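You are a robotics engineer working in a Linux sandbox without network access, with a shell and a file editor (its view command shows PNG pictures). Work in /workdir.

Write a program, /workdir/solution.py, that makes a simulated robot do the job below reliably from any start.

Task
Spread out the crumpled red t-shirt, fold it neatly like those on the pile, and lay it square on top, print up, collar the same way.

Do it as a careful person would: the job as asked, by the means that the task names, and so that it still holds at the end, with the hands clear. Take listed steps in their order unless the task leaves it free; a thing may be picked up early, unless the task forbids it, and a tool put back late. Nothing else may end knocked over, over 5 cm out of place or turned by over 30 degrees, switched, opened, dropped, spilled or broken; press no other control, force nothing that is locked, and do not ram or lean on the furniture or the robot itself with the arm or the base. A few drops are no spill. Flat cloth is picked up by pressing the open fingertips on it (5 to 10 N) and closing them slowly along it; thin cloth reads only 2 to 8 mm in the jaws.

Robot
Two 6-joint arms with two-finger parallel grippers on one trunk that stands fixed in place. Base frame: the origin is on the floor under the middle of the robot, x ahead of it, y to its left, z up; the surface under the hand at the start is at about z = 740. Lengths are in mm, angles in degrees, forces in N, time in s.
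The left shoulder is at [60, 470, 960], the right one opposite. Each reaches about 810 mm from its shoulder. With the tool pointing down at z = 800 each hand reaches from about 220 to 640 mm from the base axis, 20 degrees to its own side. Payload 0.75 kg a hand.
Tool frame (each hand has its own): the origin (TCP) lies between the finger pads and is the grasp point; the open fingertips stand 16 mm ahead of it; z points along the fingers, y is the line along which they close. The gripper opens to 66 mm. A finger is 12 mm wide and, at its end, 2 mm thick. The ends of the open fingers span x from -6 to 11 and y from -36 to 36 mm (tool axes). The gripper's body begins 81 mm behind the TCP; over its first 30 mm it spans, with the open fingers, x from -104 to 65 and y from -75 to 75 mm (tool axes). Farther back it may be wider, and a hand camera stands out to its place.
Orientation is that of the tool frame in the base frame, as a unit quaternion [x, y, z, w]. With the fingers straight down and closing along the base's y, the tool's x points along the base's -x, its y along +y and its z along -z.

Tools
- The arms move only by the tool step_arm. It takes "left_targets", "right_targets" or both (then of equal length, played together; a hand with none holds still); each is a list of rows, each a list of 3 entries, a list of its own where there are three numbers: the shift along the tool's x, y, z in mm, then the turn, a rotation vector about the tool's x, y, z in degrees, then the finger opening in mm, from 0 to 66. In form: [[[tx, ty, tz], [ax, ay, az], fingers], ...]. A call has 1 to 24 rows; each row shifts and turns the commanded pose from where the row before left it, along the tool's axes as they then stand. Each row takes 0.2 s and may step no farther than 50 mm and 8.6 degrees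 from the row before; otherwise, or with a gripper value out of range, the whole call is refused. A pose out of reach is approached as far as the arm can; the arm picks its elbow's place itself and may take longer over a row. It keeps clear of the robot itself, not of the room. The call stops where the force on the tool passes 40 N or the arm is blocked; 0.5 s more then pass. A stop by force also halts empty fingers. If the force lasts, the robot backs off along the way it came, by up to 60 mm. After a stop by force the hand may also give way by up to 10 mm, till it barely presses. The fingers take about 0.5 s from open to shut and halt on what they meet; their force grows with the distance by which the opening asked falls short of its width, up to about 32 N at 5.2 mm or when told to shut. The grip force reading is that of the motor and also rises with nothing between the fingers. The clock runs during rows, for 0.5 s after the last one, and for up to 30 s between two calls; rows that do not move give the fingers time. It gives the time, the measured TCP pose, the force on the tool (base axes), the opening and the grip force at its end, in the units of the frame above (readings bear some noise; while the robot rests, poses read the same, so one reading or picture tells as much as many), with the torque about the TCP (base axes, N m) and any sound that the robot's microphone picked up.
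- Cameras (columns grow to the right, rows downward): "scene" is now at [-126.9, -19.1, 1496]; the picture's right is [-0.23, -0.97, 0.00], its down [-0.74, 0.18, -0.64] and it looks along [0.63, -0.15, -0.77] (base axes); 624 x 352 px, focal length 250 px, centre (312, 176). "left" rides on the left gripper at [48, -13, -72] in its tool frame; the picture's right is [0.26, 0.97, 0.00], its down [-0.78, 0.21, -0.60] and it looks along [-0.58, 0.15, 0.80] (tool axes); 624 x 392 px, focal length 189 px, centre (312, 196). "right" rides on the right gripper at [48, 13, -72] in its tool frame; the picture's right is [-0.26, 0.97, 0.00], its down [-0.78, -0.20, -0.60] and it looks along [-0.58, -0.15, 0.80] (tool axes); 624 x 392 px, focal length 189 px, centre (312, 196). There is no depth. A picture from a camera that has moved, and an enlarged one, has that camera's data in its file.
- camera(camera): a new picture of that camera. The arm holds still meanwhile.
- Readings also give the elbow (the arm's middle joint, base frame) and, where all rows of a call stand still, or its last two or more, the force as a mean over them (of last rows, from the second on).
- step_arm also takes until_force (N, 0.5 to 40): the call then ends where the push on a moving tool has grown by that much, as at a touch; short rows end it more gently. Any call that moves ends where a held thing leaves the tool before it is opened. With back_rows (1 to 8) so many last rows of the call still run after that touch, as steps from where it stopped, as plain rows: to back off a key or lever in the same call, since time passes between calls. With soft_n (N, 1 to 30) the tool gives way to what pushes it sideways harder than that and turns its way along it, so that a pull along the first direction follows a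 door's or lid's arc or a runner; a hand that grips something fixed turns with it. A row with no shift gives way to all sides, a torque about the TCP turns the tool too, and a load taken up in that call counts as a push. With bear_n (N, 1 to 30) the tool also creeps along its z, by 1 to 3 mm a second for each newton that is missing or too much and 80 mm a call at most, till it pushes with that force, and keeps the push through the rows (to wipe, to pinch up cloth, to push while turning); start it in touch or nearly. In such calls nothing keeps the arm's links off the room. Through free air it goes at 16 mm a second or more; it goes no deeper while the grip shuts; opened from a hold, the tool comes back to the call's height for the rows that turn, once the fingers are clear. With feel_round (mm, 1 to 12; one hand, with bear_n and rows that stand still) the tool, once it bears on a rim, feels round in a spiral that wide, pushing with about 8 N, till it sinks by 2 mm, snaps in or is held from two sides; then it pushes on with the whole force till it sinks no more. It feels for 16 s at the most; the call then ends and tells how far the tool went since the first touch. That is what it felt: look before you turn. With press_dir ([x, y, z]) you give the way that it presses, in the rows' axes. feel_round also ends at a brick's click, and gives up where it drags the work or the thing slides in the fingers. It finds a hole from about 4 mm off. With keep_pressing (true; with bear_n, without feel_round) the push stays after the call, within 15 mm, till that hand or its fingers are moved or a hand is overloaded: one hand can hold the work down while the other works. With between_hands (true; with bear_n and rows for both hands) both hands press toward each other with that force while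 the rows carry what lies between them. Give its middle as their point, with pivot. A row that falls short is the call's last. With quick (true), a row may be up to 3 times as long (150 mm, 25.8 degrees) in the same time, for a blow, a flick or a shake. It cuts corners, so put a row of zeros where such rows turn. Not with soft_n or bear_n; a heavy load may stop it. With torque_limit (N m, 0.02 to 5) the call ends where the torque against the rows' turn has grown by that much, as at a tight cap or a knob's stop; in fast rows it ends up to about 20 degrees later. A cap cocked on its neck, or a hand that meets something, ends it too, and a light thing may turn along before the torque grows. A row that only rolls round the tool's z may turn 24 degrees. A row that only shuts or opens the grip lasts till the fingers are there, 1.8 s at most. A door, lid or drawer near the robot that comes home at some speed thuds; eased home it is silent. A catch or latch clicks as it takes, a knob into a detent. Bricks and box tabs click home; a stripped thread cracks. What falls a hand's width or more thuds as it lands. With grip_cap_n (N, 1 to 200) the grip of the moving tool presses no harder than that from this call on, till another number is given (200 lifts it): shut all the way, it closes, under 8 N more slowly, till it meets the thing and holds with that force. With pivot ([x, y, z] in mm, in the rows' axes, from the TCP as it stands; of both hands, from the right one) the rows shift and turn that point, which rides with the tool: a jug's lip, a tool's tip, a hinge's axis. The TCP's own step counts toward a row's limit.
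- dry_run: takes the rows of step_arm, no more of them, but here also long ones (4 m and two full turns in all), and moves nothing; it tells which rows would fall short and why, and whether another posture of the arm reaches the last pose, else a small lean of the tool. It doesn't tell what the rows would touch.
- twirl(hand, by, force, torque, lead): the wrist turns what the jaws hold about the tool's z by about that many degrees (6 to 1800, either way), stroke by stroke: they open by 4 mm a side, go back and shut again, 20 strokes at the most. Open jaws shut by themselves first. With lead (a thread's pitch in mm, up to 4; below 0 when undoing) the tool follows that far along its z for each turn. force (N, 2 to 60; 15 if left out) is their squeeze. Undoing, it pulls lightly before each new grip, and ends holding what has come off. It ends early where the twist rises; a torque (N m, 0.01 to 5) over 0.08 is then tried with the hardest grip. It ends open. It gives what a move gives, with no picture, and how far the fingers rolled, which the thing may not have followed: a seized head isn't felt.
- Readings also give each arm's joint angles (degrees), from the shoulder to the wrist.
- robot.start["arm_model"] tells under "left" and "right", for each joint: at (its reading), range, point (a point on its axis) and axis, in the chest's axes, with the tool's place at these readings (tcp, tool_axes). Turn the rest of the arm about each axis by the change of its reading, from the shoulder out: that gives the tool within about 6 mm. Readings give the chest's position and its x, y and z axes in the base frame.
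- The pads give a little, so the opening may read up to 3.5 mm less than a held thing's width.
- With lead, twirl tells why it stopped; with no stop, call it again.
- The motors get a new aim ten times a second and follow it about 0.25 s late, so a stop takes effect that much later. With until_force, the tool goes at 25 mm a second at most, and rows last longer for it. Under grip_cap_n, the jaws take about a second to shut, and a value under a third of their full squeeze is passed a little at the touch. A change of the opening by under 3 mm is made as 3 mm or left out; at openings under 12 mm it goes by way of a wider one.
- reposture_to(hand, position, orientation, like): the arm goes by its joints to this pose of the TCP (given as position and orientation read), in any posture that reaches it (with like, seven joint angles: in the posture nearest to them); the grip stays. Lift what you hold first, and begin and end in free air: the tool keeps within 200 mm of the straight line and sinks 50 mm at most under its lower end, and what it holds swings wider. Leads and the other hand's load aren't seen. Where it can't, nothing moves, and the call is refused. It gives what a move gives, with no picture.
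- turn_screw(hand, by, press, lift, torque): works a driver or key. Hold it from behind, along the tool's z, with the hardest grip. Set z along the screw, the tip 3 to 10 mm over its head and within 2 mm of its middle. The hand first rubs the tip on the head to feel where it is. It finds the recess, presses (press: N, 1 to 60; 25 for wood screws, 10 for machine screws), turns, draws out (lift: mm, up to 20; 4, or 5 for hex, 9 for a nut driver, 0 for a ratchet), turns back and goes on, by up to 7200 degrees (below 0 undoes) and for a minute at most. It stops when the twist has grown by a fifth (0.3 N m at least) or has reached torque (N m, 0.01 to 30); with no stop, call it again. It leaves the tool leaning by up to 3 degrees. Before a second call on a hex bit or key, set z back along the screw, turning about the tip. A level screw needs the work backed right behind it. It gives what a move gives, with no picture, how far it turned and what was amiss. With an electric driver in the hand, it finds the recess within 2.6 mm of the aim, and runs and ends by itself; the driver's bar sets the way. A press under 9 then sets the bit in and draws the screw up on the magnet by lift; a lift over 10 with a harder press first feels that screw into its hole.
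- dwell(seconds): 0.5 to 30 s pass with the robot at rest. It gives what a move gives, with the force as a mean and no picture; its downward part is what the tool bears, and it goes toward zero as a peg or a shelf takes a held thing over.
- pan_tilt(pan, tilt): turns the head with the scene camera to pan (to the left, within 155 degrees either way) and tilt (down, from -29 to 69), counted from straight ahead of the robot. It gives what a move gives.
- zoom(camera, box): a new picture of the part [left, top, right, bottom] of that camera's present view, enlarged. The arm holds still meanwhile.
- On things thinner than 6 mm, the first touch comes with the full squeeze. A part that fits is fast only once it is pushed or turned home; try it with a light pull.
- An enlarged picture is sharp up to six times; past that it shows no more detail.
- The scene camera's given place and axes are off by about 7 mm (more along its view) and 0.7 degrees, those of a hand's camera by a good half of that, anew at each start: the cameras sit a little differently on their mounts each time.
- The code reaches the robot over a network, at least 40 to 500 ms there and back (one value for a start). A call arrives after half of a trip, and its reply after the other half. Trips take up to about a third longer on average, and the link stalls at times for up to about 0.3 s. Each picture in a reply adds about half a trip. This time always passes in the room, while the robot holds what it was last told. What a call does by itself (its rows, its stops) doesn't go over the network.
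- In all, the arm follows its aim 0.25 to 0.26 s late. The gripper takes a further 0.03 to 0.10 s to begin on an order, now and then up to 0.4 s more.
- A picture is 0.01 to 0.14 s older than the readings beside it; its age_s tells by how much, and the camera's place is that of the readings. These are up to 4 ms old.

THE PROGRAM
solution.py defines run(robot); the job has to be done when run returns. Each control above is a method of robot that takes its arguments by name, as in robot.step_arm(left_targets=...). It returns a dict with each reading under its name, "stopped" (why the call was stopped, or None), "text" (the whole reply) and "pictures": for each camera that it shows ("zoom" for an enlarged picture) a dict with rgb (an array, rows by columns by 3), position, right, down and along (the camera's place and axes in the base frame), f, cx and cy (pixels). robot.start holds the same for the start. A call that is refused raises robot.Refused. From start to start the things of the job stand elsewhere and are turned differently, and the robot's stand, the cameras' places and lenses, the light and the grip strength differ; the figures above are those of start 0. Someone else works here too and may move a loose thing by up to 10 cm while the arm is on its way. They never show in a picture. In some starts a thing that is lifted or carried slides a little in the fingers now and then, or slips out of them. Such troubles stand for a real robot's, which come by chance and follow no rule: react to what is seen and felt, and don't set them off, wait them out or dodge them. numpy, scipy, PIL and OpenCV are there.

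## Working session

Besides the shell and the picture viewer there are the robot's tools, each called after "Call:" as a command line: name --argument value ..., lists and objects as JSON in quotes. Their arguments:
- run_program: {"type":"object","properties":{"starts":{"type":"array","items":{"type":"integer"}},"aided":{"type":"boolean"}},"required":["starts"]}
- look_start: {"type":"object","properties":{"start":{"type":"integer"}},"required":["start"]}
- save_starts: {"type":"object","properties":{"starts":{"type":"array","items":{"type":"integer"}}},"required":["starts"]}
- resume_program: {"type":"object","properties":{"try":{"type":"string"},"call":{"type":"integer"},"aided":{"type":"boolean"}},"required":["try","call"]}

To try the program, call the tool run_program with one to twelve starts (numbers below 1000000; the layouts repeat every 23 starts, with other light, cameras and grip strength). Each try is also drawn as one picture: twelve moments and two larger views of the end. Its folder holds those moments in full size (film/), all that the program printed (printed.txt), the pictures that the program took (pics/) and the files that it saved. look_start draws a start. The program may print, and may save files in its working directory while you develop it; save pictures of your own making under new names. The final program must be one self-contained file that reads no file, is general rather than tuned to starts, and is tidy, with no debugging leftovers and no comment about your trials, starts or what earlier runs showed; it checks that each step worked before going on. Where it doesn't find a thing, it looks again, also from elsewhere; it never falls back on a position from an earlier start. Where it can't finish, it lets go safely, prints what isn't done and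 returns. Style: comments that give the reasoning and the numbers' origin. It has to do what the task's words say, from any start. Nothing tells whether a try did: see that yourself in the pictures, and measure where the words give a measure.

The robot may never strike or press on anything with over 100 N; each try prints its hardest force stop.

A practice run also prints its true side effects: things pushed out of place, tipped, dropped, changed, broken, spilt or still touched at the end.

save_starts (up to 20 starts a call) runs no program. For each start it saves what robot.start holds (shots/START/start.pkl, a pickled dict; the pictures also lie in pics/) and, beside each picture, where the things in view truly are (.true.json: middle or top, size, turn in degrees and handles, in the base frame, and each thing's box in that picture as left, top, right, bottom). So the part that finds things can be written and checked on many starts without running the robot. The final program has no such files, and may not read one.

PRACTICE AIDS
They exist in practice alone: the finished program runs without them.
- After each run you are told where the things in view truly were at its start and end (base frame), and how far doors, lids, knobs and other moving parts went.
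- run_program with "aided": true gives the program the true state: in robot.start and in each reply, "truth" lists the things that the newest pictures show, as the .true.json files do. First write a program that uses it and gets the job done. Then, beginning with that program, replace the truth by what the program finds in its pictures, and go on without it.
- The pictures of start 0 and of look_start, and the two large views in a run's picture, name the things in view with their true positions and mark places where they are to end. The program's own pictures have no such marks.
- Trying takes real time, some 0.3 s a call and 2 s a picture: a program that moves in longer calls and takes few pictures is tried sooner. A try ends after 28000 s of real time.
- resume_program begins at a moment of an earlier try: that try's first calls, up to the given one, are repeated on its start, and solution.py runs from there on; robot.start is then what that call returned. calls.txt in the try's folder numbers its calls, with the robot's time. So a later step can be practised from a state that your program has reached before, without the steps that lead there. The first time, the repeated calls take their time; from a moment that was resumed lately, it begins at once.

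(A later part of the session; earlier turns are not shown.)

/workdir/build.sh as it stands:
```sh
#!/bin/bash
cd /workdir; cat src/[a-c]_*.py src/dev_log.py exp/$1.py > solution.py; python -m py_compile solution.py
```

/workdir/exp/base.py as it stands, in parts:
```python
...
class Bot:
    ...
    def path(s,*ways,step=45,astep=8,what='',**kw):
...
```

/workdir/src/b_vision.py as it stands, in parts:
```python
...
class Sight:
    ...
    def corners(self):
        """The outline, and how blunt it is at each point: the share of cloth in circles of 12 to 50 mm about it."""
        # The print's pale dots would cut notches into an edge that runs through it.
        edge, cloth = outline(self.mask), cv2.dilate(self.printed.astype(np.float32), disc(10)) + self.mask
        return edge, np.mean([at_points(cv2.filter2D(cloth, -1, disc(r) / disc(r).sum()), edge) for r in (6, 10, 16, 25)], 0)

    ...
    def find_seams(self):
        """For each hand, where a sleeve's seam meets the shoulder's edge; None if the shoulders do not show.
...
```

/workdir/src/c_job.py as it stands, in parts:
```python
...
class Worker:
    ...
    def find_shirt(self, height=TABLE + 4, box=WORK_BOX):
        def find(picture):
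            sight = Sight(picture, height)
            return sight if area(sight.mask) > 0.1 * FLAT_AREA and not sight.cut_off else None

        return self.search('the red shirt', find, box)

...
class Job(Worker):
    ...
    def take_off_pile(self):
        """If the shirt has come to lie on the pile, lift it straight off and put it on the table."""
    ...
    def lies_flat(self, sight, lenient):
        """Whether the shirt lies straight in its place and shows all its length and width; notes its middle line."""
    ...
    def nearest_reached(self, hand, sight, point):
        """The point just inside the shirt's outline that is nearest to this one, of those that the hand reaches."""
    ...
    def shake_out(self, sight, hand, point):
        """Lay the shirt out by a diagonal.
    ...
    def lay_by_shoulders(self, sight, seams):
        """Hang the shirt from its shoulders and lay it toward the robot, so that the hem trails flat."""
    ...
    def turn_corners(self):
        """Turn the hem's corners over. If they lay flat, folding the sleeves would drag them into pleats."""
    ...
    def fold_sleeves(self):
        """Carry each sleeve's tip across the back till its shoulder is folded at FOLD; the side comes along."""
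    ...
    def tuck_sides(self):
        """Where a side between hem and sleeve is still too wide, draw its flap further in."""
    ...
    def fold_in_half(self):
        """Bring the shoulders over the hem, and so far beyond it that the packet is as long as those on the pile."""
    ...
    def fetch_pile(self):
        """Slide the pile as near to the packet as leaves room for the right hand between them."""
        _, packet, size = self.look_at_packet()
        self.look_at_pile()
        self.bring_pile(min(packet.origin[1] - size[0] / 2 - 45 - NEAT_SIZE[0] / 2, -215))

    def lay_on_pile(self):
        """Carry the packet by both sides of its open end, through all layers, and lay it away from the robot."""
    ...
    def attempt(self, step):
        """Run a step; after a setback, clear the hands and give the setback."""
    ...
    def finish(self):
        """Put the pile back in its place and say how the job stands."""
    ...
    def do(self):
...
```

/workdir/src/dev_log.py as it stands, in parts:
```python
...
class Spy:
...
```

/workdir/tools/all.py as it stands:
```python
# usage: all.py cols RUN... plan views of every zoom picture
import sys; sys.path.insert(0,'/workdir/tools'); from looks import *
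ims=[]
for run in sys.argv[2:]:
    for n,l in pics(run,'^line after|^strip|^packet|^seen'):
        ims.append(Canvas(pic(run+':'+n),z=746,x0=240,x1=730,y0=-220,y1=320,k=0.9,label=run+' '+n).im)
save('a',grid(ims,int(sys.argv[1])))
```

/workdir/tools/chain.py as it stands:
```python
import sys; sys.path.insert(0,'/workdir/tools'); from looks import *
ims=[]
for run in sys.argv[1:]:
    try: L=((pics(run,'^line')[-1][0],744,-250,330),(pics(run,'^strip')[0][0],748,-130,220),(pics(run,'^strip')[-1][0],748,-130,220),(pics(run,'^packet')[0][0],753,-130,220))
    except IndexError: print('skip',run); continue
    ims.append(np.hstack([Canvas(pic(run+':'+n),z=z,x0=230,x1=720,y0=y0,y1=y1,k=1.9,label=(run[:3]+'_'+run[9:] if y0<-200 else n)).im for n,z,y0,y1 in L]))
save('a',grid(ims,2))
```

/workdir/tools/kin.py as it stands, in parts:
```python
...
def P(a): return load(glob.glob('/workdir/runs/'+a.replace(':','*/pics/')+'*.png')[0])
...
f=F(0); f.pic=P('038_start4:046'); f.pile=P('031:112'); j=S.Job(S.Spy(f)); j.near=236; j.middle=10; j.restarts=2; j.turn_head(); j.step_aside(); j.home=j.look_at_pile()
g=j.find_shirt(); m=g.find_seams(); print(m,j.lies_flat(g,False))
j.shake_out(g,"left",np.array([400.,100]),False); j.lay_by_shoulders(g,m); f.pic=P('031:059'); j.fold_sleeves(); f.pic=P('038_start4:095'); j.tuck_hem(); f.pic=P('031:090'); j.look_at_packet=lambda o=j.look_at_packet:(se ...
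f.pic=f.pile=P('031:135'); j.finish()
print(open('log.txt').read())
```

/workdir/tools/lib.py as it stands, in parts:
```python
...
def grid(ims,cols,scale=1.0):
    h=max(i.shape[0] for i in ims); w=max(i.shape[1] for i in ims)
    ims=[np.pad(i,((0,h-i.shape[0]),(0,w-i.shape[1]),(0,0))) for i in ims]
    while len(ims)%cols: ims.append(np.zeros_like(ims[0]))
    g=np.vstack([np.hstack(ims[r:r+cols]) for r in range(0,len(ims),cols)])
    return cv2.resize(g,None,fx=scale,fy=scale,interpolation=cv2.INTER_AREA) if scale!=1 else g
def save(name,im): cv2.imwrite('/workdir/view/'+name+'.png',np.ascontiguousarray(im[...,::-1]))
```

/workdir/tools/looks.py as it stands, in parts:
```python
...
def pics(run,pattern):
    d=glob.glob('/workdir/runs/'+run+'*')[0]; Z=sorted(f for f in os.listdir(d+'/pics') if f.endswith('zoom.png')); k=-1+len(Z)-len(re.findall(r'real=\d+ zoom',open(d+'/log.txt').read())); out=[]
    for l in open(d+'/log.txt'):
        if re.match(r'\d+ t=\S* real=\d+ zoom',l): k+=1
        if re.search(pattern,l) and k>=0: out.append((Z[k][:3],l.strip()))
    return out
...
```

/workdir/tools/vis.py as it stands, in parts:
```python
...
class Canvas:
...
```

```bash
cd /workdir; grep -v "truth\|green" runs/054_start37/log.txt | cut -c1-260
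```

```text
1 t=2.8 real=2 step_arm step_aside<_run_code | l [302, 469, 978] F[9, 0, 2] gap 39.9/0 w[0, 77, 0] | r [301, -465, 977] F[8, 0, 3] gap 39.9/0 w[1, 77, 0]
2 t=4.7 real=1 step_arm _run_code<_run_module_as_main | r [522, -281, 901] F[-10, -5, -3] gap 0.0/26 w[1, 77, 22]
3 t=7.1 real=2 step_arm _run_code<_run_module_as_main | r [457, -212, 1264] F[-4, -3, -9] gap 0.0/26 w[1, 85, 0]
   joints [33.0, 6.0, 0.0, 48.0, 1.0, 85.0, 0.0] [-0.0, -20.0, 0.0, 124.0, 0.0, 77.0, -0.0]
4 t=9.0 real=2 step_arm _run_code<_run_module_as_main | r [400, 62, 1273] F[-7, -11, -10] gap 0.0/25 w[0, 42, 0]
   joints [57.0, 19.0, 0.0, 48.0, 0.0, 42.0, 0.0] [-0.0, -20.0, 0.0, 124.0, 0.0, 77.0, -0.0]
5 t=11.2 real=1 step_arm _run_code<_run_module_as_main | r [476, 67, 944] F[-11, -15, -4] gap 0.0/26 w[0, 52, 0]
   joints [52.0, 45.0, 0.0, 46.0, 0.0, 52.0, -0.0] [-0.0, -20.0, 0.0, 124.0, 0.0, 77.0, -0.0]
6 t=12.5 real=1 step_arm _run_code<_run_module_as_main | r [386, 68, 846] F[-10, -18, -2] gap 0.0/26 w[0, 66, 0]
   joints [59.0, 53.0, 0.0, 45.0, -0.0, 66.0, -0.0] [-0.0, -20.0, 0.0, 124.0, 0.0, 77.0, -0.0]
7 t=13.5 real=1 step_arm let_go<_run_code | r [386, 68, 846] F[-10, -17, -1] gap 30.0/0 w[0, 67, 0]
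8 t=16.8 real=2 step_arm step_aside<let_go | r [300, -467, 977] F[6, 0, 0] gap 39.9/0 w[1, 77, -1]
9 t=18.2 real=1 step_arm _run_code<_run_module_as_main | r [383, -403, 903] F[-8, -2, 0] gap 0.0/26 w[1, 62, 10]
10 t=20.5 real=2 step_arm _run_code<_run_module_as_main | r [316, -336, 1273] F[-6, -4, -11] gap 0.0/26 w[1, 125, 0]
   joints [27.0, -3.0, 0.0, 46.0, 1.0, 125.0, 0.0] [-0.0, -20.0, 0.0, 124.0, 0.0, 77.0, -0.0]
11 t=23.1 real=2 step_arm _run_code<_run_module_as_main | r [397, 61, 1273] F[-7, -12, -8] gap 0.0/26 w[0, 42, 0]
   joints [58.0, 18.0, 0.0, 48.0, -0.0, 42.0, 0.0] [-0.0, -20.0, 0.0, 124.0, 0.0, 77.0, -0.0]
12 t=25.2 real=1 step_arm _run_code<_run_module_as_main | r [475, 69, 945] F[-13, -15, -4] gap 0.0/26 w[0, 52, 0]
   joints [52.0, 46.0, 0.0, 46.0, 0.0, 52.0, -0.0] [-0.0, -20.0, 0.0, 124.0, 0.0, 77.0, -0.0]
13 t=26.6 real=1 step_arm _run_code<_run_module_as_main | r [387, 66, 845] F[-11, -16, -1] gap 0.0/26 w[0, 66, 0]
   joints [59.0, 52.0, 0.0, 46.0, -0.0, 66.0, -0.0] [-0.0, -20.0, 0.0, 124.0, 0.0, 77.0, -0.0]
14 t=27.6 real=1 step_arm let_go<_run_code | r [387, 66, 845] F[-6, -10, 1] gap 30.0/0 w[0, 66, 0]
15 t=30.9 real=2 step_arm step_aside<let_go | r [302, -467, 980] F[6, 0, 0] gap 39.9/0 w[1, 77, -1]
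16 t=32.7 real=2 step_arm _run_code<_run_module_as_main | r [524, -403, 902] F[-12, -2, -2] gap 0.0/26 w[1, 73, 8]
17 t=35.0 real=2 step_arm _run_code<_run_module_as_main | r [447, -342, 1274] F[-8, -3, -13] gap 0.0/26 w[2, 100, 0]
18 t=37.4 real=2 step_arm _run_code<_run_module_as_main | r [479, 2, 1278] F[-3, -5, -2] gap 0.0/26 w[-22, 69, 37]
    !! None ['right hand out of reach, approached as far as the arm can: row 9 (row 9: the arm is stretched; short by 17.0 mm and 2.0 degrees)']
a move ended early: out of reach
   joints [55.0, 35.0, 0.0, 14.0, -22.0, 69.0, 37.0] [-0.0, -20.0, 0.0, 124.0, 0.0, 77.0, -0.0]
19 t=41.5 real=4 step_arm _run_code<_run_module_as_main | r [510, 79, 1163] F[4, 7, 6] gap 0.0/26 w[-31, 62, 49]
    !! stopped in row 15 (right hand): the arm was blocked; the commanded pose is now the measured one ['stopped in row 15 (right hand): the arm was blocked; the commanded pose is now the measured one']
a move ended early: stopped in row 15 (right hand): the arm was blocked; the commanded pose is now the measured one
   joints [59.0, 55.0, 0.0, 2.0, -31.0, 62.0, 49.0] [-0.0, -20.0, 0.0, 124.0, 0.0, 77.0, -0.0]
20 t=42.3 real=1 step_arm _run_code<_run_module_as_main | r [512, 78, 1162] F[4, 7, 5] gap 0.0/26 w[-31, 62, 49]
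    !! None ['right hand out of reach, approached as far as the arm can: row 1 (row 1: joint 3 at its end (1 is at the shoulder); short by 13.0 mm and 2.0 degrees)']
a move ended early: out of reach
   joints [58.0, 55.0, 0.0, 3.0, -31.0, 62.0, 49.0] [-0.0, -20.0, 0.0, 124.0, 0.0, 77.0, -0.0]
every row is in reach
21 t=43.1 real=1 step_arm unwind<_run_code | l [299, 471, 977] F[0, 0, 0] gap 39.9/0 w[0, 77, 0]
refused it found no way there; nothing moved
22 t=43.9 real=1 reposture_to reposture_to<unwind
   joints [58.0, 55.0, 0.0, 3.0, -31.0, 62.0, 49.0] [-0.0, -20.0, 0.0, 124.0, 0.0, 77.0, -0.0]
[298.94010854 470.85789238 977.41216189]
23 t=45.2 real=1 step_arm unwind<_run_code | r [512, 78, 1164] F[9, 14, 12] gap 39.9/0 w[-31, 62, 49]
    !! None ['right hand out of reach, approached as far as the arm can: row 1 (row 1: joint 3 at its end (1 is at the shoulder); short by 2.0 mm and 4.0 degrees)']
24 t=47.0 real=1 reposture_to reposture_to<unwind
25 t=49.0 real=1 reposture_to reposture_to<unwind
   joints [0.0, -19.0, 0.0, 123.0, -0.0, 78.0, 0.0] [-0.0, -20.0, 0.0, 124.0, 0.0, 77.0, -0.0]
[ 300.24095242 -468.6362827   975.77634485]
26 t=50.6 real=1 step_arm step_aside<_run_code | l [301, 471, 977] F[9, 1, 1] gap 39.9/0 w[0, 77, 0] | r [300, -473, 981] F[8, -1, 3] gap 39.9/0 w[0, 77, -1]
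   joints [-1.0, -21.0, 0.0, 124.0, 0.0, 77.0, -1.0] [0.0, -19.0, 0.0, 123.0, -0.0, 77.0, -0.0]
```

```bash
cd /workdir
cat > exp/real.py <<'E'
def run(robot):
    robot=Spy(robot); robot.limit+=260; j=Job(robot)
    try: j.do()
    except SystemError as e: print(e)
E
python - <<'E'
p='tools/kin.py'; s=open(p).read()
i=s.index('g=j.find_shirt()')
s=s[:i]+'''g=j.find_shirt(); m=g.find_seams(); print(m,j.lies_flat(g,False))
j.shake_out(g,"left",j.nearest_reached('left',g,np.array([400.,100]))); j.lay_by_shoulders(g,m); f.pic=P('053_start37:059'); j.flat=j.find_shirt(); j.lies_flat(j.flat,True); print(j.attempt(j.turn_corners)); f.pic=P('053_start37:076'); j.turn_corners(); j.fold_sleeves(); f.pic=P('052_start37:124'); j.tuck_sides(); f.pic=P('031:090'); j.look_at_packet=lambda o=j.look_at_packet:(setattr(f,"pic",P("031:113")),o())[1]; j.fold_in_half(); j.fetch_pile(); j.lay_on_pile()
f.pic=f.pile=P('031:135'); j.finish(); j.take_off_pile()
print(open('log.txt').read())
'''
open(p,'w').write(s)
E
./build.sh real; cd /tmp; rm -f log.txt; python /workdir/tools/kin.py 2>&1 | grep -v "^[0-9]* t=\|widths" | cut -c1-200 | tail -50
```

```text
{'left': array([374.57199759,  37.76847323]), 'right': array([ 542.61444958, -196.80683084])} False
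turn_corners: the corners of the hem do not stay turned over
the corners of the hem do not stay turned over
The shirt lies folded on the pile.
pile at [ 349. -222.] 12
chain left 59 198 383
chain right 76 197 236
trail 344.0
span 498.88105389741764 sag 286.0 slack 437.2237930517163
line [696.  55.] -175.7 shown [435. 314. 318. 225.] amiss [30.3  4.3  1.9 -4.4]
corners {'left': [[-141.0, 32.0], [-66.0, 42.0]], 'right': [[143.0, 36.0], [66.0, 86.0]]}
corners {'left': [[-141.0, 32.0], [-66.0, 42.0]], 'right': [[143.0, 36.0], [66.0, 86.0]]}
corners {'left': [[-141.0, 32.0], [-66.0, 42.0]], 'right': [[143.0, 36.0], [66.0, 86.0]]}
SETBACK turn_corners the corners of the hem do not stay turned over
corners {}
fold at -174.0 188.0 212.99999999999997 shift [64.  0.] more 64.0
fold at -188.0 174.0 185.00000000000003 shift [-64.  -0.] more 64.0
strip [694.  40.] -179.0 length 431.0 top 90.0 all 121.0
side left 90.6628647846125 128.54488790971976
side right 121.30696819411874 132.12118585155693
strip [694.  39.] -179.0 length 431.0 top 89.0 all 121.0
side left 91.40971855564567 128.54072305936876
side right 120.56011442308557 132.11702100120593
strip [694.  39.] -179.0 length 431.0 top 89.0 all 120.0
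strip [651.  43.] -179.0 length 408.0 top 92.0 all 92.0
demand the sides are not folded in neatly True
length back 45.98622489811123 hem [652.3477347   42.57678422] end [663.34616943  42.76234684] heading 0.9665872553155452 0.9665872553155452
packet [572.  41.] 6.5 [179. 218.] out 4.054456108692293 print 3688.0
demand the packet is not neat True
packet [572.  41.] 6.5 [179. 218.] out 4.054456108692293 print 3688.0
demand the packet is not neat True
pile at [ 349. -222.] 12
packet [572.  41.] 6.5 [179. 218.] out 4.054456108692293 print 3688.0
demand the packet is not neat True
tail 156.52596328043688 grip [618.72188425  46.75911977] {'left': np.float64(49.572220290039056), 'right': np.float64(-52.07771973724705)} tops [76.57222029 84.        ]
pile at [ 349. -222.] 12
misfit 8.0
trial 0 [-0.  4.] 0.0 miss 2.842170943040401e-14 at [array([35., 44., 18.]), array([-45.,  44.,  18.])] grip 47.364787180368026
on pile [ 4. 15.] 5.0 [192. 208.] out 4.528489348275926 edges [ 10.   4.  11. -13.]
```

Call:
run_program --starts '[63,65]'

```text
start 63: the program ran to its end; ended at 583 s after 354 calls; force stops 1, the hardest at 40 N; side effects: none; picture: runs/055_start63/film.png
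truly, at the start (base frame, mm): small red t-shirt middle [383.0, 116.0, 753.0], its own corners (two of the hem, then the upper outer ends) [[434.0, 248.0, 757.0], [307.0, 114.0, 741.0], [561.0, 138.0, 744.0], [410.0, 76.0, 756.0]], the middle of its top edge [409.0, 88.0, 750.0], 34% lying open; folded green t-shirt middle [420.0, -331.0, 792.0], turned -90.0 degrees; folded cream t-shirt middle [428.0, -325.0, 771.0], turned -89.0 degrees; folded green t-shirt middle [420.0, -333.0, 750.0], turned -91.0 degrees
truly, at the end (base frame, mm): small red t-shirt middle [432.0, 40.0, 749.0], its own corners (two of the hem, then the upper outer ends) [[553.0, 220.0, 742.0], [383.0, 239.0, 745.0], [334.0, -102.0, 776.0], [606.0, 19.0, 742.0]], the middle of its top edge [399.0, -132.0, 742.0], 69% lying open; folded green t-shirt middle [420.0, -331.0, 792.0], turned -90.0 degrees; folded cream t-shirt middle [428.0, -325.0, 771.0], turned -89.0 degrees; folded green t-shirt middle [420.0, -333.0, 750.0], turned -91.0 degrees
fold_in_half: the sides are not folded in neatly
spread_out: a move ended early: stopped in row 10 (right hand): the held thing left the tool; the commanded pose is now the measured one
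spread_out: a move ended early: out of reach
spread_out: a move ended early: out of reach
dev time limit

start 65: the program ran to its end; ended at 583 s after 366 calls; force stops 2, the hardest at 40 N; side effects: none; picture: runs/055_start65/film.png
truly, at the start (base frame, mm): small red t-shirt middle [390.0, 57.0, 753.0], its own corners (two of the hem, then the upper outer ends) [[393.0, 197.0, 757.0], [319.0, 28.0, 741.0], [551.0, 137.0, 744.0], [429.0, 27.0, 756.0]], the middle of its top edge [425.0, 38.0, 750.0], 34% lying open; folded green t-shirt middle [370.0, -381.0, 792.0], turned -90.0 degrees; folded cream t-shirt middle [378.0, -375.0, 771.0], turned -89.0 degrees; folded green t-shirt middle [370.0, -383.0, 750.0], turned -91.0 degrees
truly, at the end (base frame, mm): small red t-shirt middle [522.0, 31.0, 749.0], its own corners (two of the hem, then the upper outer ends) [[469.0, 234.0, 743.0], [578.0, 248.0, 742.0], [548.0, -75.0, 741.0], [333.0, -61.0, 748.0]], the middle of its top edge [572.0, -148.0, 743.0], 65% lying open; folded green t-shirt middle [377.0, -384.0, 792.0], turned -92.0 degrees; folded cream t-shirt middle [382.0, -384.0, 771.0], turned -91.0 degrees; folded green t-shirt middle [379.0, -384.0, 750.0], turned -91.0 degrees; low laundry basket middle [640.0, 470.0, 777.0], turned -87.0 degrees
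check_on_pile: the shirt on the pile is not folded neatly
spread_out: the shirt has been moved
turn_corners: a move ended early: stopped in row 5 (left hand): the force on the tool passed its limit at 40 N (the readings are from after the stop); the commanded pose is now the measured one
fold_sleeves: a move ended early: out of reach
tuck_sides: the sides are not folded in
dev time limit
```

```bash
cd /workdir; for r in runs/055*; do echo == $r; grep -v "truth\|^[0-9]* t=\|widths\|green\|^chain\|^pushed\|^demand.*True" $r/log.txt | cut -c1-200; done; python tools/chain.py 055_start63 055_start65
```

```text
== runs/055_start63
calibrated 4 [-0.04 -0.41 -0.03]
pile at [ 417. -329.] 2
pile [ 417.01463558 -329.06864792] 2.2188751697540283 near 234.0
pile at [ 417. -329.] 2
spread None area 0.34 print 0.0
trail 192.0
span 412.73639712638237 sag 65.69984236876235 slack 27.88846548601328
span 437.8360160637943 sag 63.10394444367739 slack 24.253267788248923
spread {'left': array([351.,  50.]), 'right': array([ 520., -155.])} area 0.64 print 0.0
spread {'left': array([274., 154.]), 'right': array([ 293., -121.])} area 0.95 print 0.0
line [658.  32.] -177.3 shown [427. 309. 311. 212.] amiss [-15.8   2.7  -8.   -0.7]
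corners {'left': [[-139.0, 32.0], [-66.0, 42.0]], 'right': [[142.0, 32.0], [66.0, 42.0]]}
corners {}
fold at -185.49999999999991 94.50000000000006 93.00000000000004 shift [24. -2.] more 23.800000000000104
    !! stopped in row 5 (left hand): the force on the tool passed its limit at 40 N (the readings are from after the stop) (hand on the other arm); the commanded pose is now the measured one ['left ha
fold at -76.00000000000007 94.73267907139278 96.99999999999997 shift [1. 4.] more -0.7207851143285439
strip [657.  22.] -177.3 length 425.0 top 96.0 all 110.0
side left 99.61166561901794 122.04947393780927
side right 110.49182113601248 81.79373082730687
strip [661.  22.] -177.3 length 429.0 top 98.0 all 110.0
side left 101.53968451745905 27.876357648136153
side right 110.45768508382453 75.8045881823084
strip [665.  20.] -177.3 length 431.0 top 99.0 all 109.0
strip [665.  19.] -177.3 length 431.0 top 99.0 all 108.0
demand the sides are not folded in neatly False
SETBACK fold_in_half the sides are not folded in neatly
pile at [ 417. -329.] 2
spread None area 0.56 print 0.0
trail 98.0
trail 224.0
trail 142.0
trail 208.0
span 407.8710567575623 sag 51.02940719008757 slack 17.024990978751553
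span 423.1935486384387 sag 38.692100790093036 slack 9.433531731078872
spread {'left': array([382.,  38.]), 'right': array([ 540., -138.])} area 0.59 print 0.0
    !! stopped in row 10 (right hand): the held thing left the tool; the commanded pose is now the measured one ['stopped in row 10 (right hand): the held thing left the tool; the commanded pose is no
SETBACK spread_out a move ended early: stopped in row 10 (right hand): the held thing left the tool; the commanded pose is now the measured one
pile at [ 417. -329.] 2
spread None area 0.21 print 0.0
trail 164.0
trail 130.0
trail 236.0
trail 190.0
span 396.1047913257258 sag 26.71373939353748 slack 4.8042766326045765
spread None area 0.41 print 0.0
trail 138.0
    !! None ["right hand out of reach, approached as far as the arm can: row 1 (row 1: the arm can't take that pose from this posture; short by 0.0 mm and 3.0 degrees)"]
SETBACK spread_out a move ended early: out of reach
pile at [ 417. -329.] 2
spread None area 0.26 print 0.0
trail 92.0
trail 232.0
SETBACK spread_out a move ended early: out of reach
pile at [ 417. -329.] 2
spread None area 0.22 print 592.0
trail 50.0
trail 188.0
trail 122.0
trail 246.0
trail 178.0
span 396.6263350901227 sag 52.79786412473595 slack 18.742170884850054
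span 413.49428888648777 sag 53.3764406581347 slack 18.37377681807833
spread {'right': array([485., 153.]), 'left': array([599., 292.])} area 0.44 print 0.0
trail 188.0
span 403.5148160917727 sag 19.172217839096447 slack 2.429147892213005
spread {'left': array([397.,  93.]), 'right': array([ 554., -110.])} area 0.57 print 1460.0
trail 144.0
trail 168.0
span 397.7431548188743 sag 7.6320464457892285 slack 0.3905242683708568
spread {'left': array([423.,  26.]), 'right': array([ 550., -132.])} area 0.54 print 0.0
== runs/055_start65
calibrated 4 [-0.15 -0.13 -0.12]
pile at [ 370. -380.] 2
pile [ 369.55660375 -379.80188679] 2.4895529747009277 near 224.0
pile at [ 370. -380.] 2
spread None area 0.36 print 0.0
trail 246.0
span 432.04898100183345 sag 40.746687035176365 slack 10.24755727459561
spread {'left': array([341.,  61.]), 'right': array([ 524., -150.])} area 0.65 print 0.0
spread {'left': array([278., 197.]), 'right': array([266., -84.])} area 1.02 print 0.0
line [667.  47.] 178.6 shown [442. 315. 324. 239.] amiss [14.  -1.4 -1.2 -1.9]
corners {'left': [[-144.0, 32.0], [-66.0, 42.0]], 'right': [[143.0, 32.0], [66.0, 46.0]]}
corners {}
fold at -206.00000000000034 93.49999999999966 99.99999999999979 shift [28. 10.] more 28.19999999999942
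fold at -81.49999999999967 90.38084369145038 81.00000000000023 shift [ 3. -6.] more -3.342987570259936
strip [665.  44.] 178.6 length 436.0 top 92.0 all 96.0
side left 95.53010289750479 99.08531635297491
side right 82.41776136963877 178.8760276091246
side left 95.53010289750479 99.08531635297491
side right 82.41776136963877 178.8760276091246
strip [665.  44.] 178.6 length 436.0 top 92.0 all 96.0
length back 46.36530968794074 hem [580.59121271  52.15693813] end [591.58810171  51.89534238] heading -1.3627041459358225 -1.3627041459358225
packet [507.  56.] 2.6 [190. 223.] out 9.22649532744687 print 2848.0
packet [508.  56.] 2.6 [190. 222.] out 9.318521815108753 print 2824.0
pile at [ 370. -380.] 2
    !! stopped in row 17 (right hand): the force on the tool changed by as much as was asked; the commanded pose now lies on the row's line, as far along as the tool got ["stopped in row 17 (right han
touch [ 372. -494.  745.] 1.4 stopped in row 17 
pile at [ 365. -211.] 4
packet [507.  56.] 2.6 [190. 223.] out 9.41054830277065 print 2816.0
tail 148.56189261551083 grip [544.41027291  58.1310691 ] {'left': np.float64(52.803214092603426), 'right': np.float64(-57.299161453530544)} tops [96.22982254 97.        ]
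pile at [ 364. -211.] 5
misfit 2.8
trial 0 [ 14. -26.] 21.0 miss 71.42500054803861 at [array([39., 34., 23.]), array([-40.,  33.,  18.])] grip 37.17629564847
misfit 3.2
trial 1 [14. 10.] 6.0 miss 26.71863639921341 at [array([ 8., 70., 27.]), array([-68.,  53.,  18.])] grip 37.17629564847
misfit 3.4
trial 2 [-9.  2.] -1.5 miss 12.240680268829067 at [array([-11.,  62.,  24.]), array([-84.,  39.,  18.])] grip 37.17629564847
on pile [-18.   5.] -4.0 [179. 226.] out 26.867406505139755 edges [10. 22. 10.  4.]
demand the shirt on the pile is not folded neatly False
SETBACK check_on_pile the shirt on the pile is not folded neatly
pile at [ 365. -211.] 4
    !! stopped in row 20 (right hand): the force on the tool changed by as much as was asked; the commanded pose now lies on the row's line, as far along as the tool got ["stopped in row 20 (right han
touch [364. -93. 745.] 1.1 stopped in row 20 
pile at [ 376. -383.] 0
spread None area 0.18 print 1016.0
trail 208.0
span 401.7385472225446 sag 48.96867345493274 slack 15.917025282664692
span 416.0638699769428 sag 44.13700791446672 slack 12.485746272559263
spread {'right': array([426.,  12.]), 'left': array([523., 261.])} area 0.52 print 2572.0
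trail 96.0
trail 216.0
trail 166.0
span 390.6795504815361 sag 15.364874646830913 slack 1.611410153560006
spread None area 0.6 print 880.0
SETBACK spread_out the shirt has been moved
pile at [ 376. -383.] 0
spread None area 0.6 print 904.0
trail 250.0
span 421.96885263727336 sag 54.17020161687151 slack 18.544248624814614
span 438.6586763996065 sag 50.56356301302503 slack 15.54237370799943
spread {'right': array([387.,  79.]), 'left': array([548., 270.])} area 0.64 print 0.0
spread {'left': array([297., 192.]), 'right': array([282., -82.])} area 1.0 print 0.0
line [674.  52.] 179.5 shown [434. 319. 319. 240.] amiss [15.6 -0.5  0.9 -3.7]
corners {'left': [[-146.0, 32.0], [-66.0, 42.0]], 'right': [[145.0, 32.0], [66.0, 58.0]]}
    !! stopped in row 5 (left hand): the force on the tool passed its limit at 40 N (the readings are from after the stop); the commanded pose is now the measured one ['stopped in row 5 (left hand): t
SETBACK turn_corners a move ended early: stopped in row 5 (left hand): the force on the tool passed its limit at 40 N (the readings are from after the stop); the commanded pose is now the measured one
corners {}
fold at -194.00000000000017 114.58264464137676 109.99999999999987 shift [61. -6.] more 60.7999999999999
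    !! stopped in row 5 (left hand): the force on the tool passed its limit at 40 N (the readings are from after the stop) (hand on the other arm); the commanded pose is now the measured one ['left ha
SETBACK fold_sleeves a move ended early: out of reach
strip [574.  76.] 176.1 length 312.0 top 68.0 all 77.0
SETBACK tuck_sides the sides are not folded in
pile at [ 376. -383.] 0
spread None area 0.21 print 0.0
trail 188.0
span 418.19166459285486 sag 2.0937000800936403 slack 0.027952605764484592
spread None area 0.53 print 2380.0
trail 116.0
trail 240.0
trail 94.0
trail 248.0
trail 138.0
span 392.3541930504039 sag -15.533768743696328 slack 0.0
skip 055_start63
```

```bash
cd /workdir; cat > tools/sel.py <<'E'
# usage: sel.py cols k RUN pattern slice [box] [z]
import sys; sys.path.insert(0,'/workdir/tools'); from looks import *
cols,k=int(sys.argv[1]),float(sys.argv[2]); O=dict(a.split('=') for a in sys.argv[3:] if '=' in a); A=[a for a in sys.argv[3:] if '=' not in a]
x0,x1,y0,y1=eval(O.get('box','220,730,-240,320')); ims=[]
for run,pat,sl in zip(A[::3],A[1::3],A[2::3]):
    for n,l in eval('pics(run,pat)['+sl+']'):
        ims.append(Canvas(pic(run+':'+n),z=float(O.get('z',814 if l.startswith(('on pile','trial')) else 746)),x0=x0,x1=x1,y0=y0,y1=y1,k=k,label=run[9:]+' '+n+' '+l[:5]).im)
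save('a',grid(ims,cols))
E
python tools/sel.py 4 1.3 055_start63 '^line|^corners \{\}|^strip|^fold at' ':8' 055_start65 '^line|^corners \{\}|^strip|^length|^packet' '0:4' 055_start65 '^line|^corners \{\}|^strip|^fold at' '-4:' ; grep -n -B4 -A3 "hand on the other arm\|stopped in row 5 (left" runs/055_start6[35]/log.txt | cut -c1-330 | grep -v widths
```

```text
runs/055_start63/log.txt-83-66 t= real=2 zoom zoom<glance
runs/055_start63/log.txt-84-fold at -185.49999999999991 94.50000000000006 93.00000000000004 shift [24. -2.] more 23.800000000000104
runs/055_start63/log.txt-85-67 t=98.3 real=10 step_arm carry<fold_sleeves | l [347, -28, 759] F[-8, 16, 1] gap 3.2/33 w[0, 74, 62]
runs/055_start63/log.txt-86-68 t=100.1 real=19 step_arm wipe_off<fold_sleeves | l [361, -43, 756] F[6, -7, 2] gap 24.2/0 w[-1, 75, 63]
runs/055_start63/log.txt:87:    !! stopped in row 5 (left hand): the force on the tool passed its limit at 40 N (the readings are from after the stop) (hand on the other arm); the commanded pose is now the measured one ['left hand out of reach, approached as far as the arm can: row 5 (row 5: the arm would meet the other arm; sho
runs/055_start63/log.txt-88-69 t=100.9 real=9 step_arm wipe_off<fold_sleeves | l [362, -43, 756] F[6, -7, 0] gap 24.2/0 w[-1, 74, 63]
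runs/055_start63/log.txt-89-70 t=104.5 real=30 step_arm step_aside<wipe_off | l [297, 464, 974] F[7, -2, 1] gap 40.2/0 w[2, 76, 0]
runs/055_start63/log.txt-90-71 t=107.2 real=22 step_arm carry<turn_over | r [345, 0, 798] F[-7, -12, 1] gap 4.2/8 w[-1, 69, 58]
--
runs/055_start65/log.txt-363-268 t= real=1 zoom zoom<glance
runs/055_start65/log.txt-364-269 t=420.9 real=3 step_arm press<press_and_shut | l [645, 194, 746] F[15, -7, 10] gap 34.2/0 w[-1, 61, 26] | r [643, -92, 747] F[-7, -4, 6] gap 34.0/0 w[-35, 36, 62]
runs/055_start65/log.txt-365-270 t=422.7 real=11 step_arm press<press_and_shut | l [645, 192, 746] F[4, -5, 10] gap 2.5/24 w[-1, 60, 26] | r [647, -89, 746] F[-11, -10, 10] gap 2.2/24 w[-36, 36, 63]
runs/055_start65/log.txt-366-271 t=424.1 real=14 step_arm carry<turn_over | l [652, 156, 819] F[-2, 1, 2] gap 2.5/24 w[-2, 70, 29]
runs/055_start65/log.txt:367:    !! stopped in row 5 (left hand): the force on the tool passed its limit at 40 N (the readings are from after the stop); the commanded pose is now the measured one ['stopped in row 5 (left hand): the force on the tool passed its limit at 40 N (the readings are from after the stop); the commanded p
runs/055_start65/log.txt:368:SETBACK turn_corners a move ended early: stopped in row 5 (left hand): the force on the tool passed its limit at 40 N (the readings are from after the stop); the commanded pose is now the measured one
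runs/055_start65/log.txt-369-272 t=425.1 real=11 step_arm let_go<set_down | r [647, -88, 747] F[3, 2, 1] gap 30.0/0 w[-36, 36, 63]
runs/055_start65/log.txt-370-273 t=429.1 real=44 step_arm step_aside<let_go | r [302, -471, 983] F[7, 0, 1] gap 40.2/0 w[2, 76, -3]
runs/055_start65/log.txt-371-274 t=431.3 real=22 step_arm set_down<attempt | l [401, 71, 971] F[0, 0, -6] gap 2.2/24 w[-1, 94, 0]
--
runs/055_start65/log.txt-384-286 t= real=2 zoom zoom<glance
runs/055_start65/log.txt-385-fold at -194.00000000000017 114.58264464137676 109.99999999999987 shift [61. -6.] more 60.7999999999999
runs/055_start65/log.txt-386-287 t=448.1 real=10 step_arm carry<fold_sleeves | l [375, -15, 763] F[-10, 24, 6] gap 1.6/24 w[-1, 74, 57]
runs/055_start65/log.txt-387-288 t=449.8 real=16 step_arm wipe_off<fold_sleeves | l [388, -27, 751] F[10, -14, -2] gap 23.7/0 w[-2, 73, 57]
runs/055_start65/log.txt:388:    !! stopped in row 5 (left hand): the force on the tool passed its limit at 40 N (the readings are from after the stop) (hand on the other arm); the commanded pose is now the measured one ['left hand out of reach, approached as far as the arm can: row 5 (row 5: the arm would meet the other arm; sh
runs/055_start65/log.txt-389-289 t=450.5 real=5 step_arm wipe_off<fold_sleeves | l [387, -26, 750] F[10, -16, -3] gap 23.7/0 w[-2, 73, 57]
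runs/055_start65/log.txt-390-290 t=454.3 real=29 step_arm step_aside<wipe_off | l [303, 469, 980] F[8, 0, 1] gap 39.8/0 w[2, 77, -2]
runs/055_start65/log.txt-391-291 t=457.3 real=31 step_arm carry<turn_over | r [381, 60, 816] F[-10, -17, 0] gap 3.8/5 w[-1, 82, 63]
```

View /workdir/view/a.png

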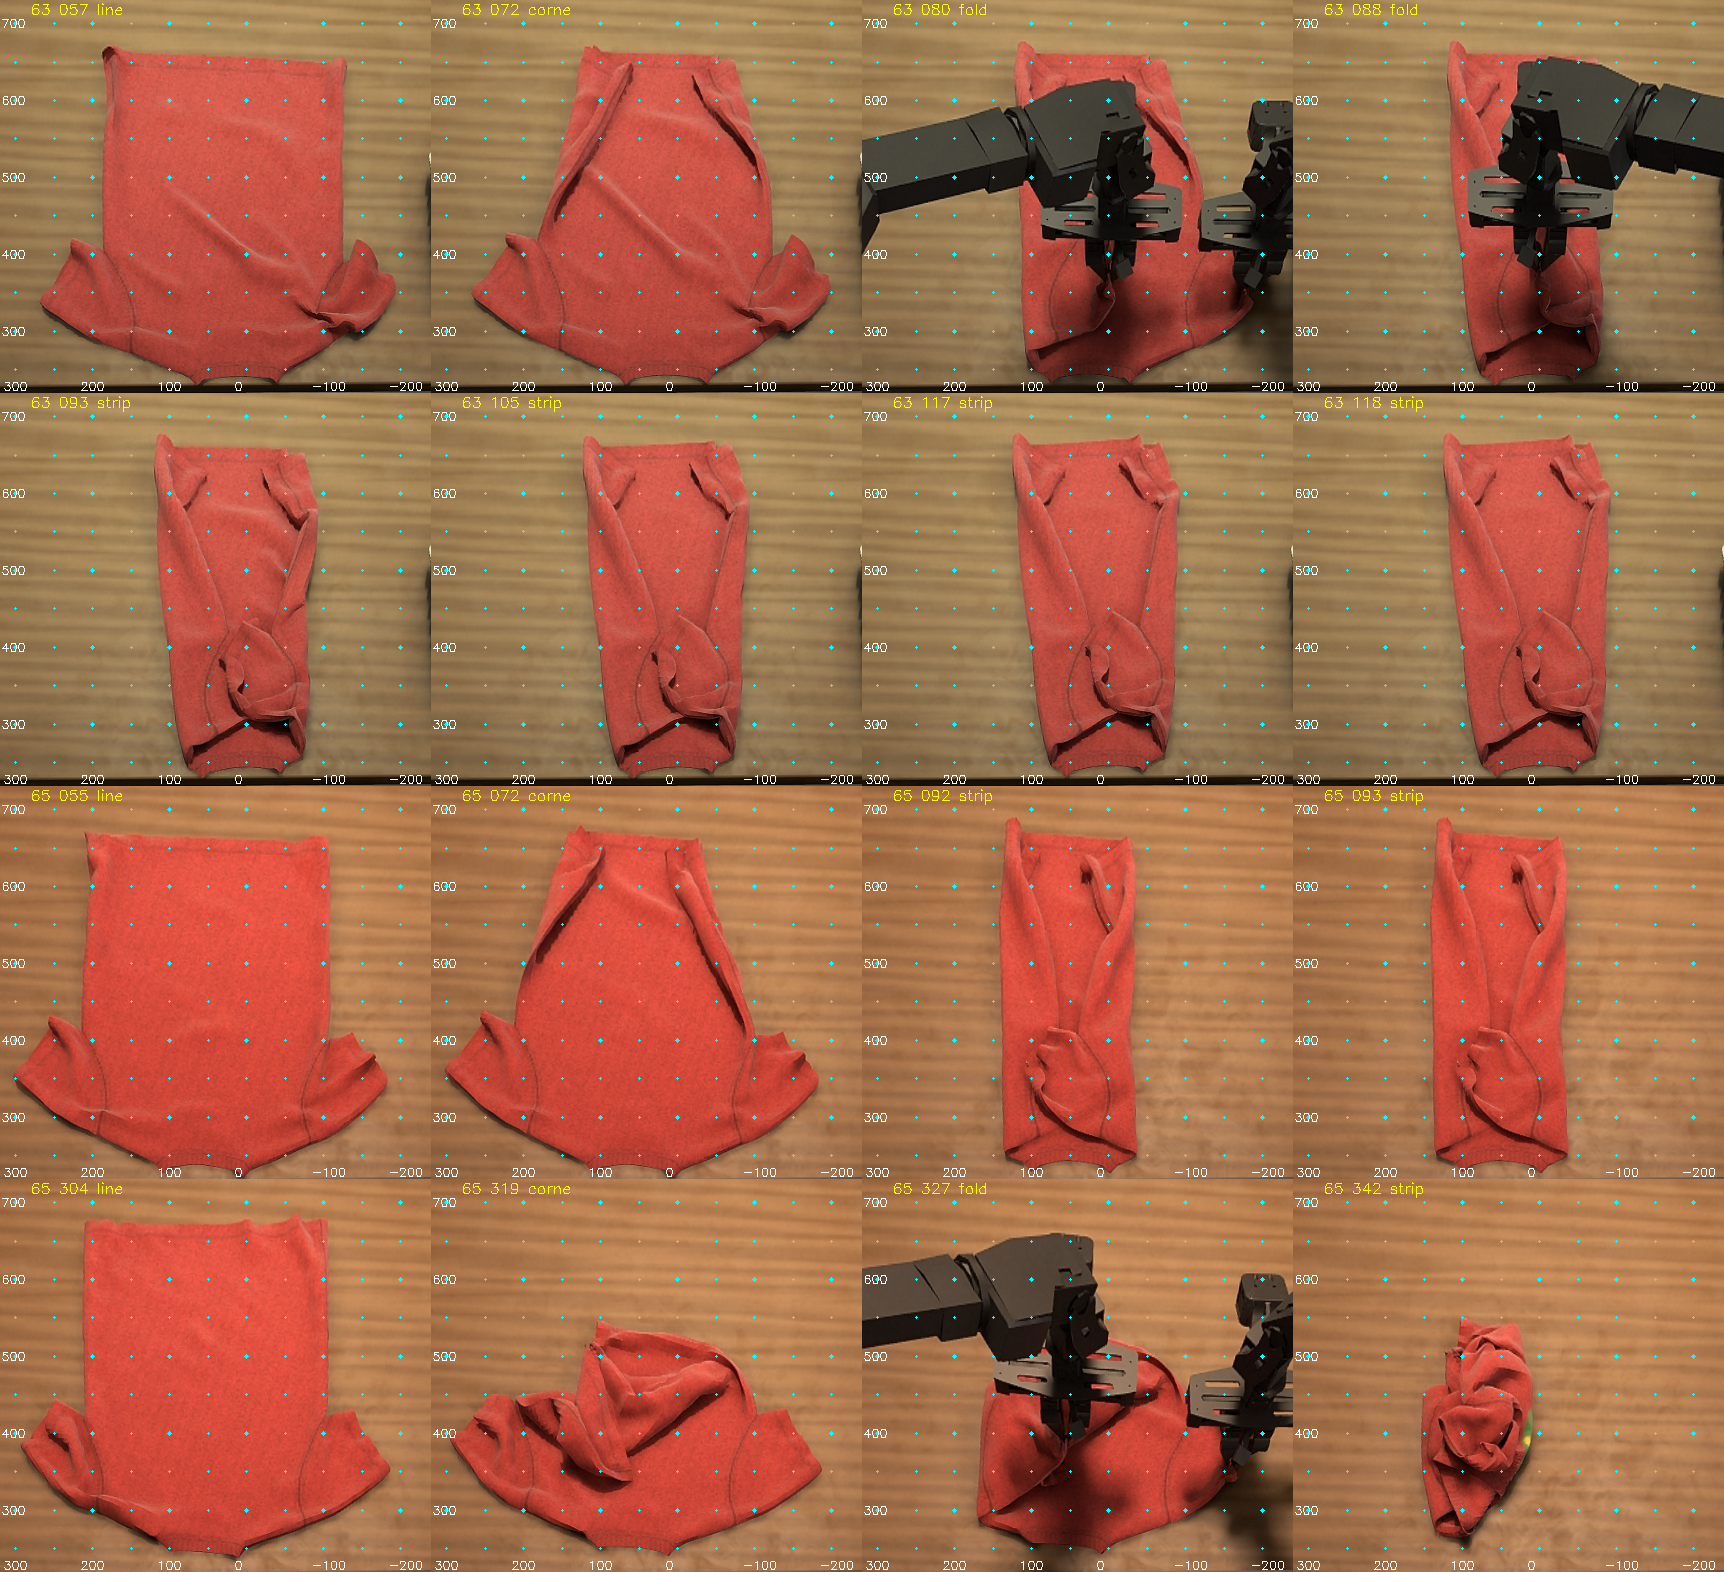

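```bash
cd /workdir; python - <<'E'
import sys; sys.path.insert(0,'/workdir/tools'); from looks import *
ims=[]
run='055_start65'
P=pics(run,'^packet')[2][0]; H=[n for n,l in pics(run,'^pile at') if n>P][0]
ims.append(Canvas(pic(run+':'+P),z=753,x0=330,x1=680,y0=-130,y1=220,k=0.7,label=P).im)
for n in [H]+[n for n,l in pics(run,'^trial|^on pile')]:
    h=pic(run+':'+n).rgb; ims.append(cv2.resize(h,(int(h.shape[1]*500/h.shape[0]),500))[:,:560].copy())
save('a',grid(ims,3))
E
sed -n '/^tail/,/^on pile/p' runs/055_start65/log.txt | cut -c1-200; ls runs/055_start65/film; cat runs/055_start65/calls.txt | sed -n 100,104p
```

```text
tail 148.56189261551083 grip [544.41027291  58.1310691 ] {'left': np.float64(52.803214092603426), 'right': np.float64(-57.299161453530544)} tops [96.22982254 97.        ]
106 t=161.4 real=6 step_arm pinch<lay_on_pile | l [542, 111, 798] F[-9, 5, 3] gap 66.0/0 w[29, 26, 12] | r [547, -3, 794] F[-15, -14, 0] gap 65.8/0 w[12, 62, 34]
107 t= real=2 zoom zoom<glance
108 t=162.6 real=9 step_arm press<press_and_shut | l [545, 108, 772] F[-9, 6, 8] gap 65.7/0 w[34, 22, 7] | r [548, 1, 764] F[4, 3, 2] gap 65.8/0 w[13, 53, 32]
109 t=163.4 real=7 step_arm press<press_and_shut | l [547, 107, 772] F[-5, 5, 10] gap 65.7/0 w[34, 22, 6] | r [550, 4, 759] F[9, 8, 10] gap 65.0/0 w[15, 48, 30]
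110 t=165.1 real=21 step_arm press<press_and_shut | l [549, 100, 759] F[-4, 4, 10] gap 4.8/24 w[35, 21, 6] | r [552, 9, 748] F[5, 4, 8] gap 4.5/24 w[16, 43, 28]
111 t=167.1 real=23 step_arm pinch<lay_on_pile | r [552, 16, 762] F[-8, -5, 5] gap 64.5/0 w[16, 42, 29]
112 t=168.5 real=16 step_arm pinch<lay_on_pile | r [547, 5, 791] F[4, 4, 1] gap 65.5/0 w[13, 58, 33]
113 t=169.5 real=14 step_arm press<press_and_shut | r [549, 9, 768] F[3, 2, 3] gap 65.5/0 w[14, 51, 32]
114 t=170.4 real=12 step_arm press<press_and_shut | r [551, 12, 760] F[12, 9, 9] gap 64.6/0 w[15, 45, 29]
115 t=172.1 real=23 step_arm press<press_and_shut | r [554, 18, 749] F[0, -2, 8] gap 6.8/4 w[17, 41, 28]
116 t=174.9 real=32 step_arm carry<lay_on_pile | l [457, 94, 967] F[-1, 1, -6] gap 4.6/24 w[11, 43, 37] | r [459, 15, 954] F[1, -1, -5] gap 6.1/4 w[8, 79, 45]
117 t= real=2 zoom zoom<lay_on_pile
pile at [ 364. -211.] 5
118 t=178.1 real=26 step_arm carry<steer | l [254, -184, 1013] F[-4, 19, -5] gap 4.6/24 w[-17, 64, 85] | r [258, -251, 1012] F[5, 6, 2] gap 6.3/3 w[13, 62, 30]
119 t=179.3 real=11 step_arm carry<steer | l [255, -184, 953] F[-5, 21, -5] gap 4.6/24 w[-17, 65, 85] | r [264, -263, 957] F[0, 1, 4] gap 6.3/4 w[17, 51, 23]
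120 t=180.5 real=11 step_arm carry<steer | l [329, -171, 904] F[-7, 19, -2] gap 4.6/24 w[-13, 58, 79] | r [329, -254, 903] F[-7, -2, 0] gap 6.5/4 w[23, 42, 10]
121 t=181.7 real=16 step_arm carry<steer | l [387, -170, 852] F[-9, 21, -1] gap 4.6/25 w[-10, 52, 74] | r [391, -251, 851] F[-7, -3, 2] gap 6.3/4 w[28, 37, -1]
122 t=182.7 real=13 step_arm carry<steer | l [396, -170, 825] F[-4, 3, 3] gap 4.6/24 w[-10, 49, 73] | r [401, -249, 820] F[-8, -2, 2] gap 6.3/3 w[32, 33, -6]
123 t= real=2 zoom zoom<glance
misfit 2.8
trial 0 [ 14. -26.] 21.0 miss 71.42500054803861 at [array([39., 34., 23.]), array([-40.,  33.,  18.])] grip 37.17629564847
124 t=185.7 real=40 step_arm carry<lay_on_pile | l [258, -184, 966] F[6, -23, 2] gap 4.6/24 w[-17, 64, 86] | r [260, -260, 982] F[1, 0, -6] gap 6.3/4 w[15, 58, 27]
125 t=187.1 real=15 step_arm carry<steer | l [287, -175, 988] F[4, -14, 1] gap 4.6/24 w[-4, 62, 63] | r [275, -248, 997] F[-4, -5, -4] gap 6.1/4 w[7, 56, 48]
126 t=188.2 real=11 step_arm carry<steer | l [298, -173, 976] F[-8, 21, -5] gap 4.6/24 w[-4, 64, 62] | r [285, -248, 957] F[0, 0, 3] gap 6.1/4 w[9, 46, 44]
127 t=189.6 real=17 step_arm carry<steer | l [363, -184, 903] F[-9, 18, 0] gap 4.6/25 w[0, 55, 56] | r [349, -265, 900] F[-7, -2, 1] gap 6.1/4 w[18, 37, 26]
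128 t=190.8 real=13 step_arm carry<steer | l [423, -192, 854] F[-11, 17, 3] gap 4.6/24 w[4, 37, 49] | r [407, -272, 852] F[-7, -1, 2] gap 6.1/3 w[25, 32, 13]
129 t=192.0 real=13 step_arm carry<steer | l [434, -198, 829] F[3, -5, 3] gap 4.6/24 w[8, 26, 45] | r [423, -275, 820] F[-8, -2, 3] gap 6.1/4 w[30, 28, 6]
130 t= real=3 zoom zoom<glance
misfit 3.2
trial 1 [14. 10.] 6.0 miss 26.71863639921341 at [array([ 8., 70., 27.]), array([-68.,  53.,  18.])] grip 37.17629564847
131 t=194.8 real=35 step_arm carry<lay_on_pile | l [295, -175, 958] F[-1, 2, -6] gap 4.5/24 w[-4, 62, 62] | r [278, -251, 982] F[2, 0, -6] gap 6.3/4 w[8, 54, 47]
132 t=195.8 real=10 step_arm carry<steer | l [288, -184, 985] F[3, -10, -1] gap 4.5/24 w[-2, 59, 58] | r [270, -254, 992] F[4, 1, -2] gap 6.1/3 w[4, 56, 54]
133 t=197.0 real=11 step_arm carry<steer | l [289, -183, 975] F[-7, 21, -5] gap 4.5/24 w[-1, 61, 58] | r [273, -259, 962] F[0, 1, 4] gap 6.1/4 w[6, 47, 51]
134 t=198.4 real=15 step_arm carry<steer | l [363, -200, 904] F[-9, 18, -2] gap 4.5/24 w[3, 50, 50] | r [338, -276, 901] F[-6, -3, 0] gap 6.1/4 w[15, 36, 31]
135 t=199.6 real=16 step_arm carry<steer | l [418, -211, 855] F[-2, 4, 2] gap 4.5/24 w[11, 28, 40] | r [397, -290, 850] F[-7, -1, 2] gap 6.1/4 w[24, 30, 15]
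136 t=200.6 real=21 step_arm carry<steer | l [427, -217, 826] F[3, -1, 3] gap 4.3/24 w[45, 9, 4] | r [410, -292, 820] F[-7, -3, 4] gap 6.1/4 w[30, 26, 8]
137 t= real=5 zoom zoom<glance
misfit 3.4
trial 2 [-9.  2.] -1.5 miss 12.240680268829067 at [array([-11.,  62.,  24.]), array([-84.,  39.,  18.])] grip 37.17629564847
138 t=202.7 real=41 step_arm wipe_off<lay_on_pile | l [422, -166, 849] F[-6, 9, -3] gap 38.4/0 w[8, 49, 41] | r [414, -335, 857] F[-1, 0, -6] gap 38.2/0 w[26, 36, 6]
139 t=206.7 real=9 step_arm step_aside<wipe_off | l [310, 465, 973] F[9, 0, 1] gap 38.4/0 w[1, 76, 0] | r [299, -468, 974] F[0, 0, -6] gap 38.2/0 w[0, 77, 1]
140 t= real=1 zoom zoom<search
on pile [-18.   5.] -4.0 [179. 226.] out 26.867406505139755 edges [10. 22. 10.  4.]
00_0s.png
01_19s.png
02_48s.png
03_85s.png
04_109s.png
05_137s.png
06_178s.png
07_221s.png
08_282s.png
09_397s.png
10_493s.png
11_583s.png
100 151.1 s step_arm
101 152.3 s step_arm
102 153.5 s step_arm
103 157.7 s step_arm
104 157.8 s zoom
```

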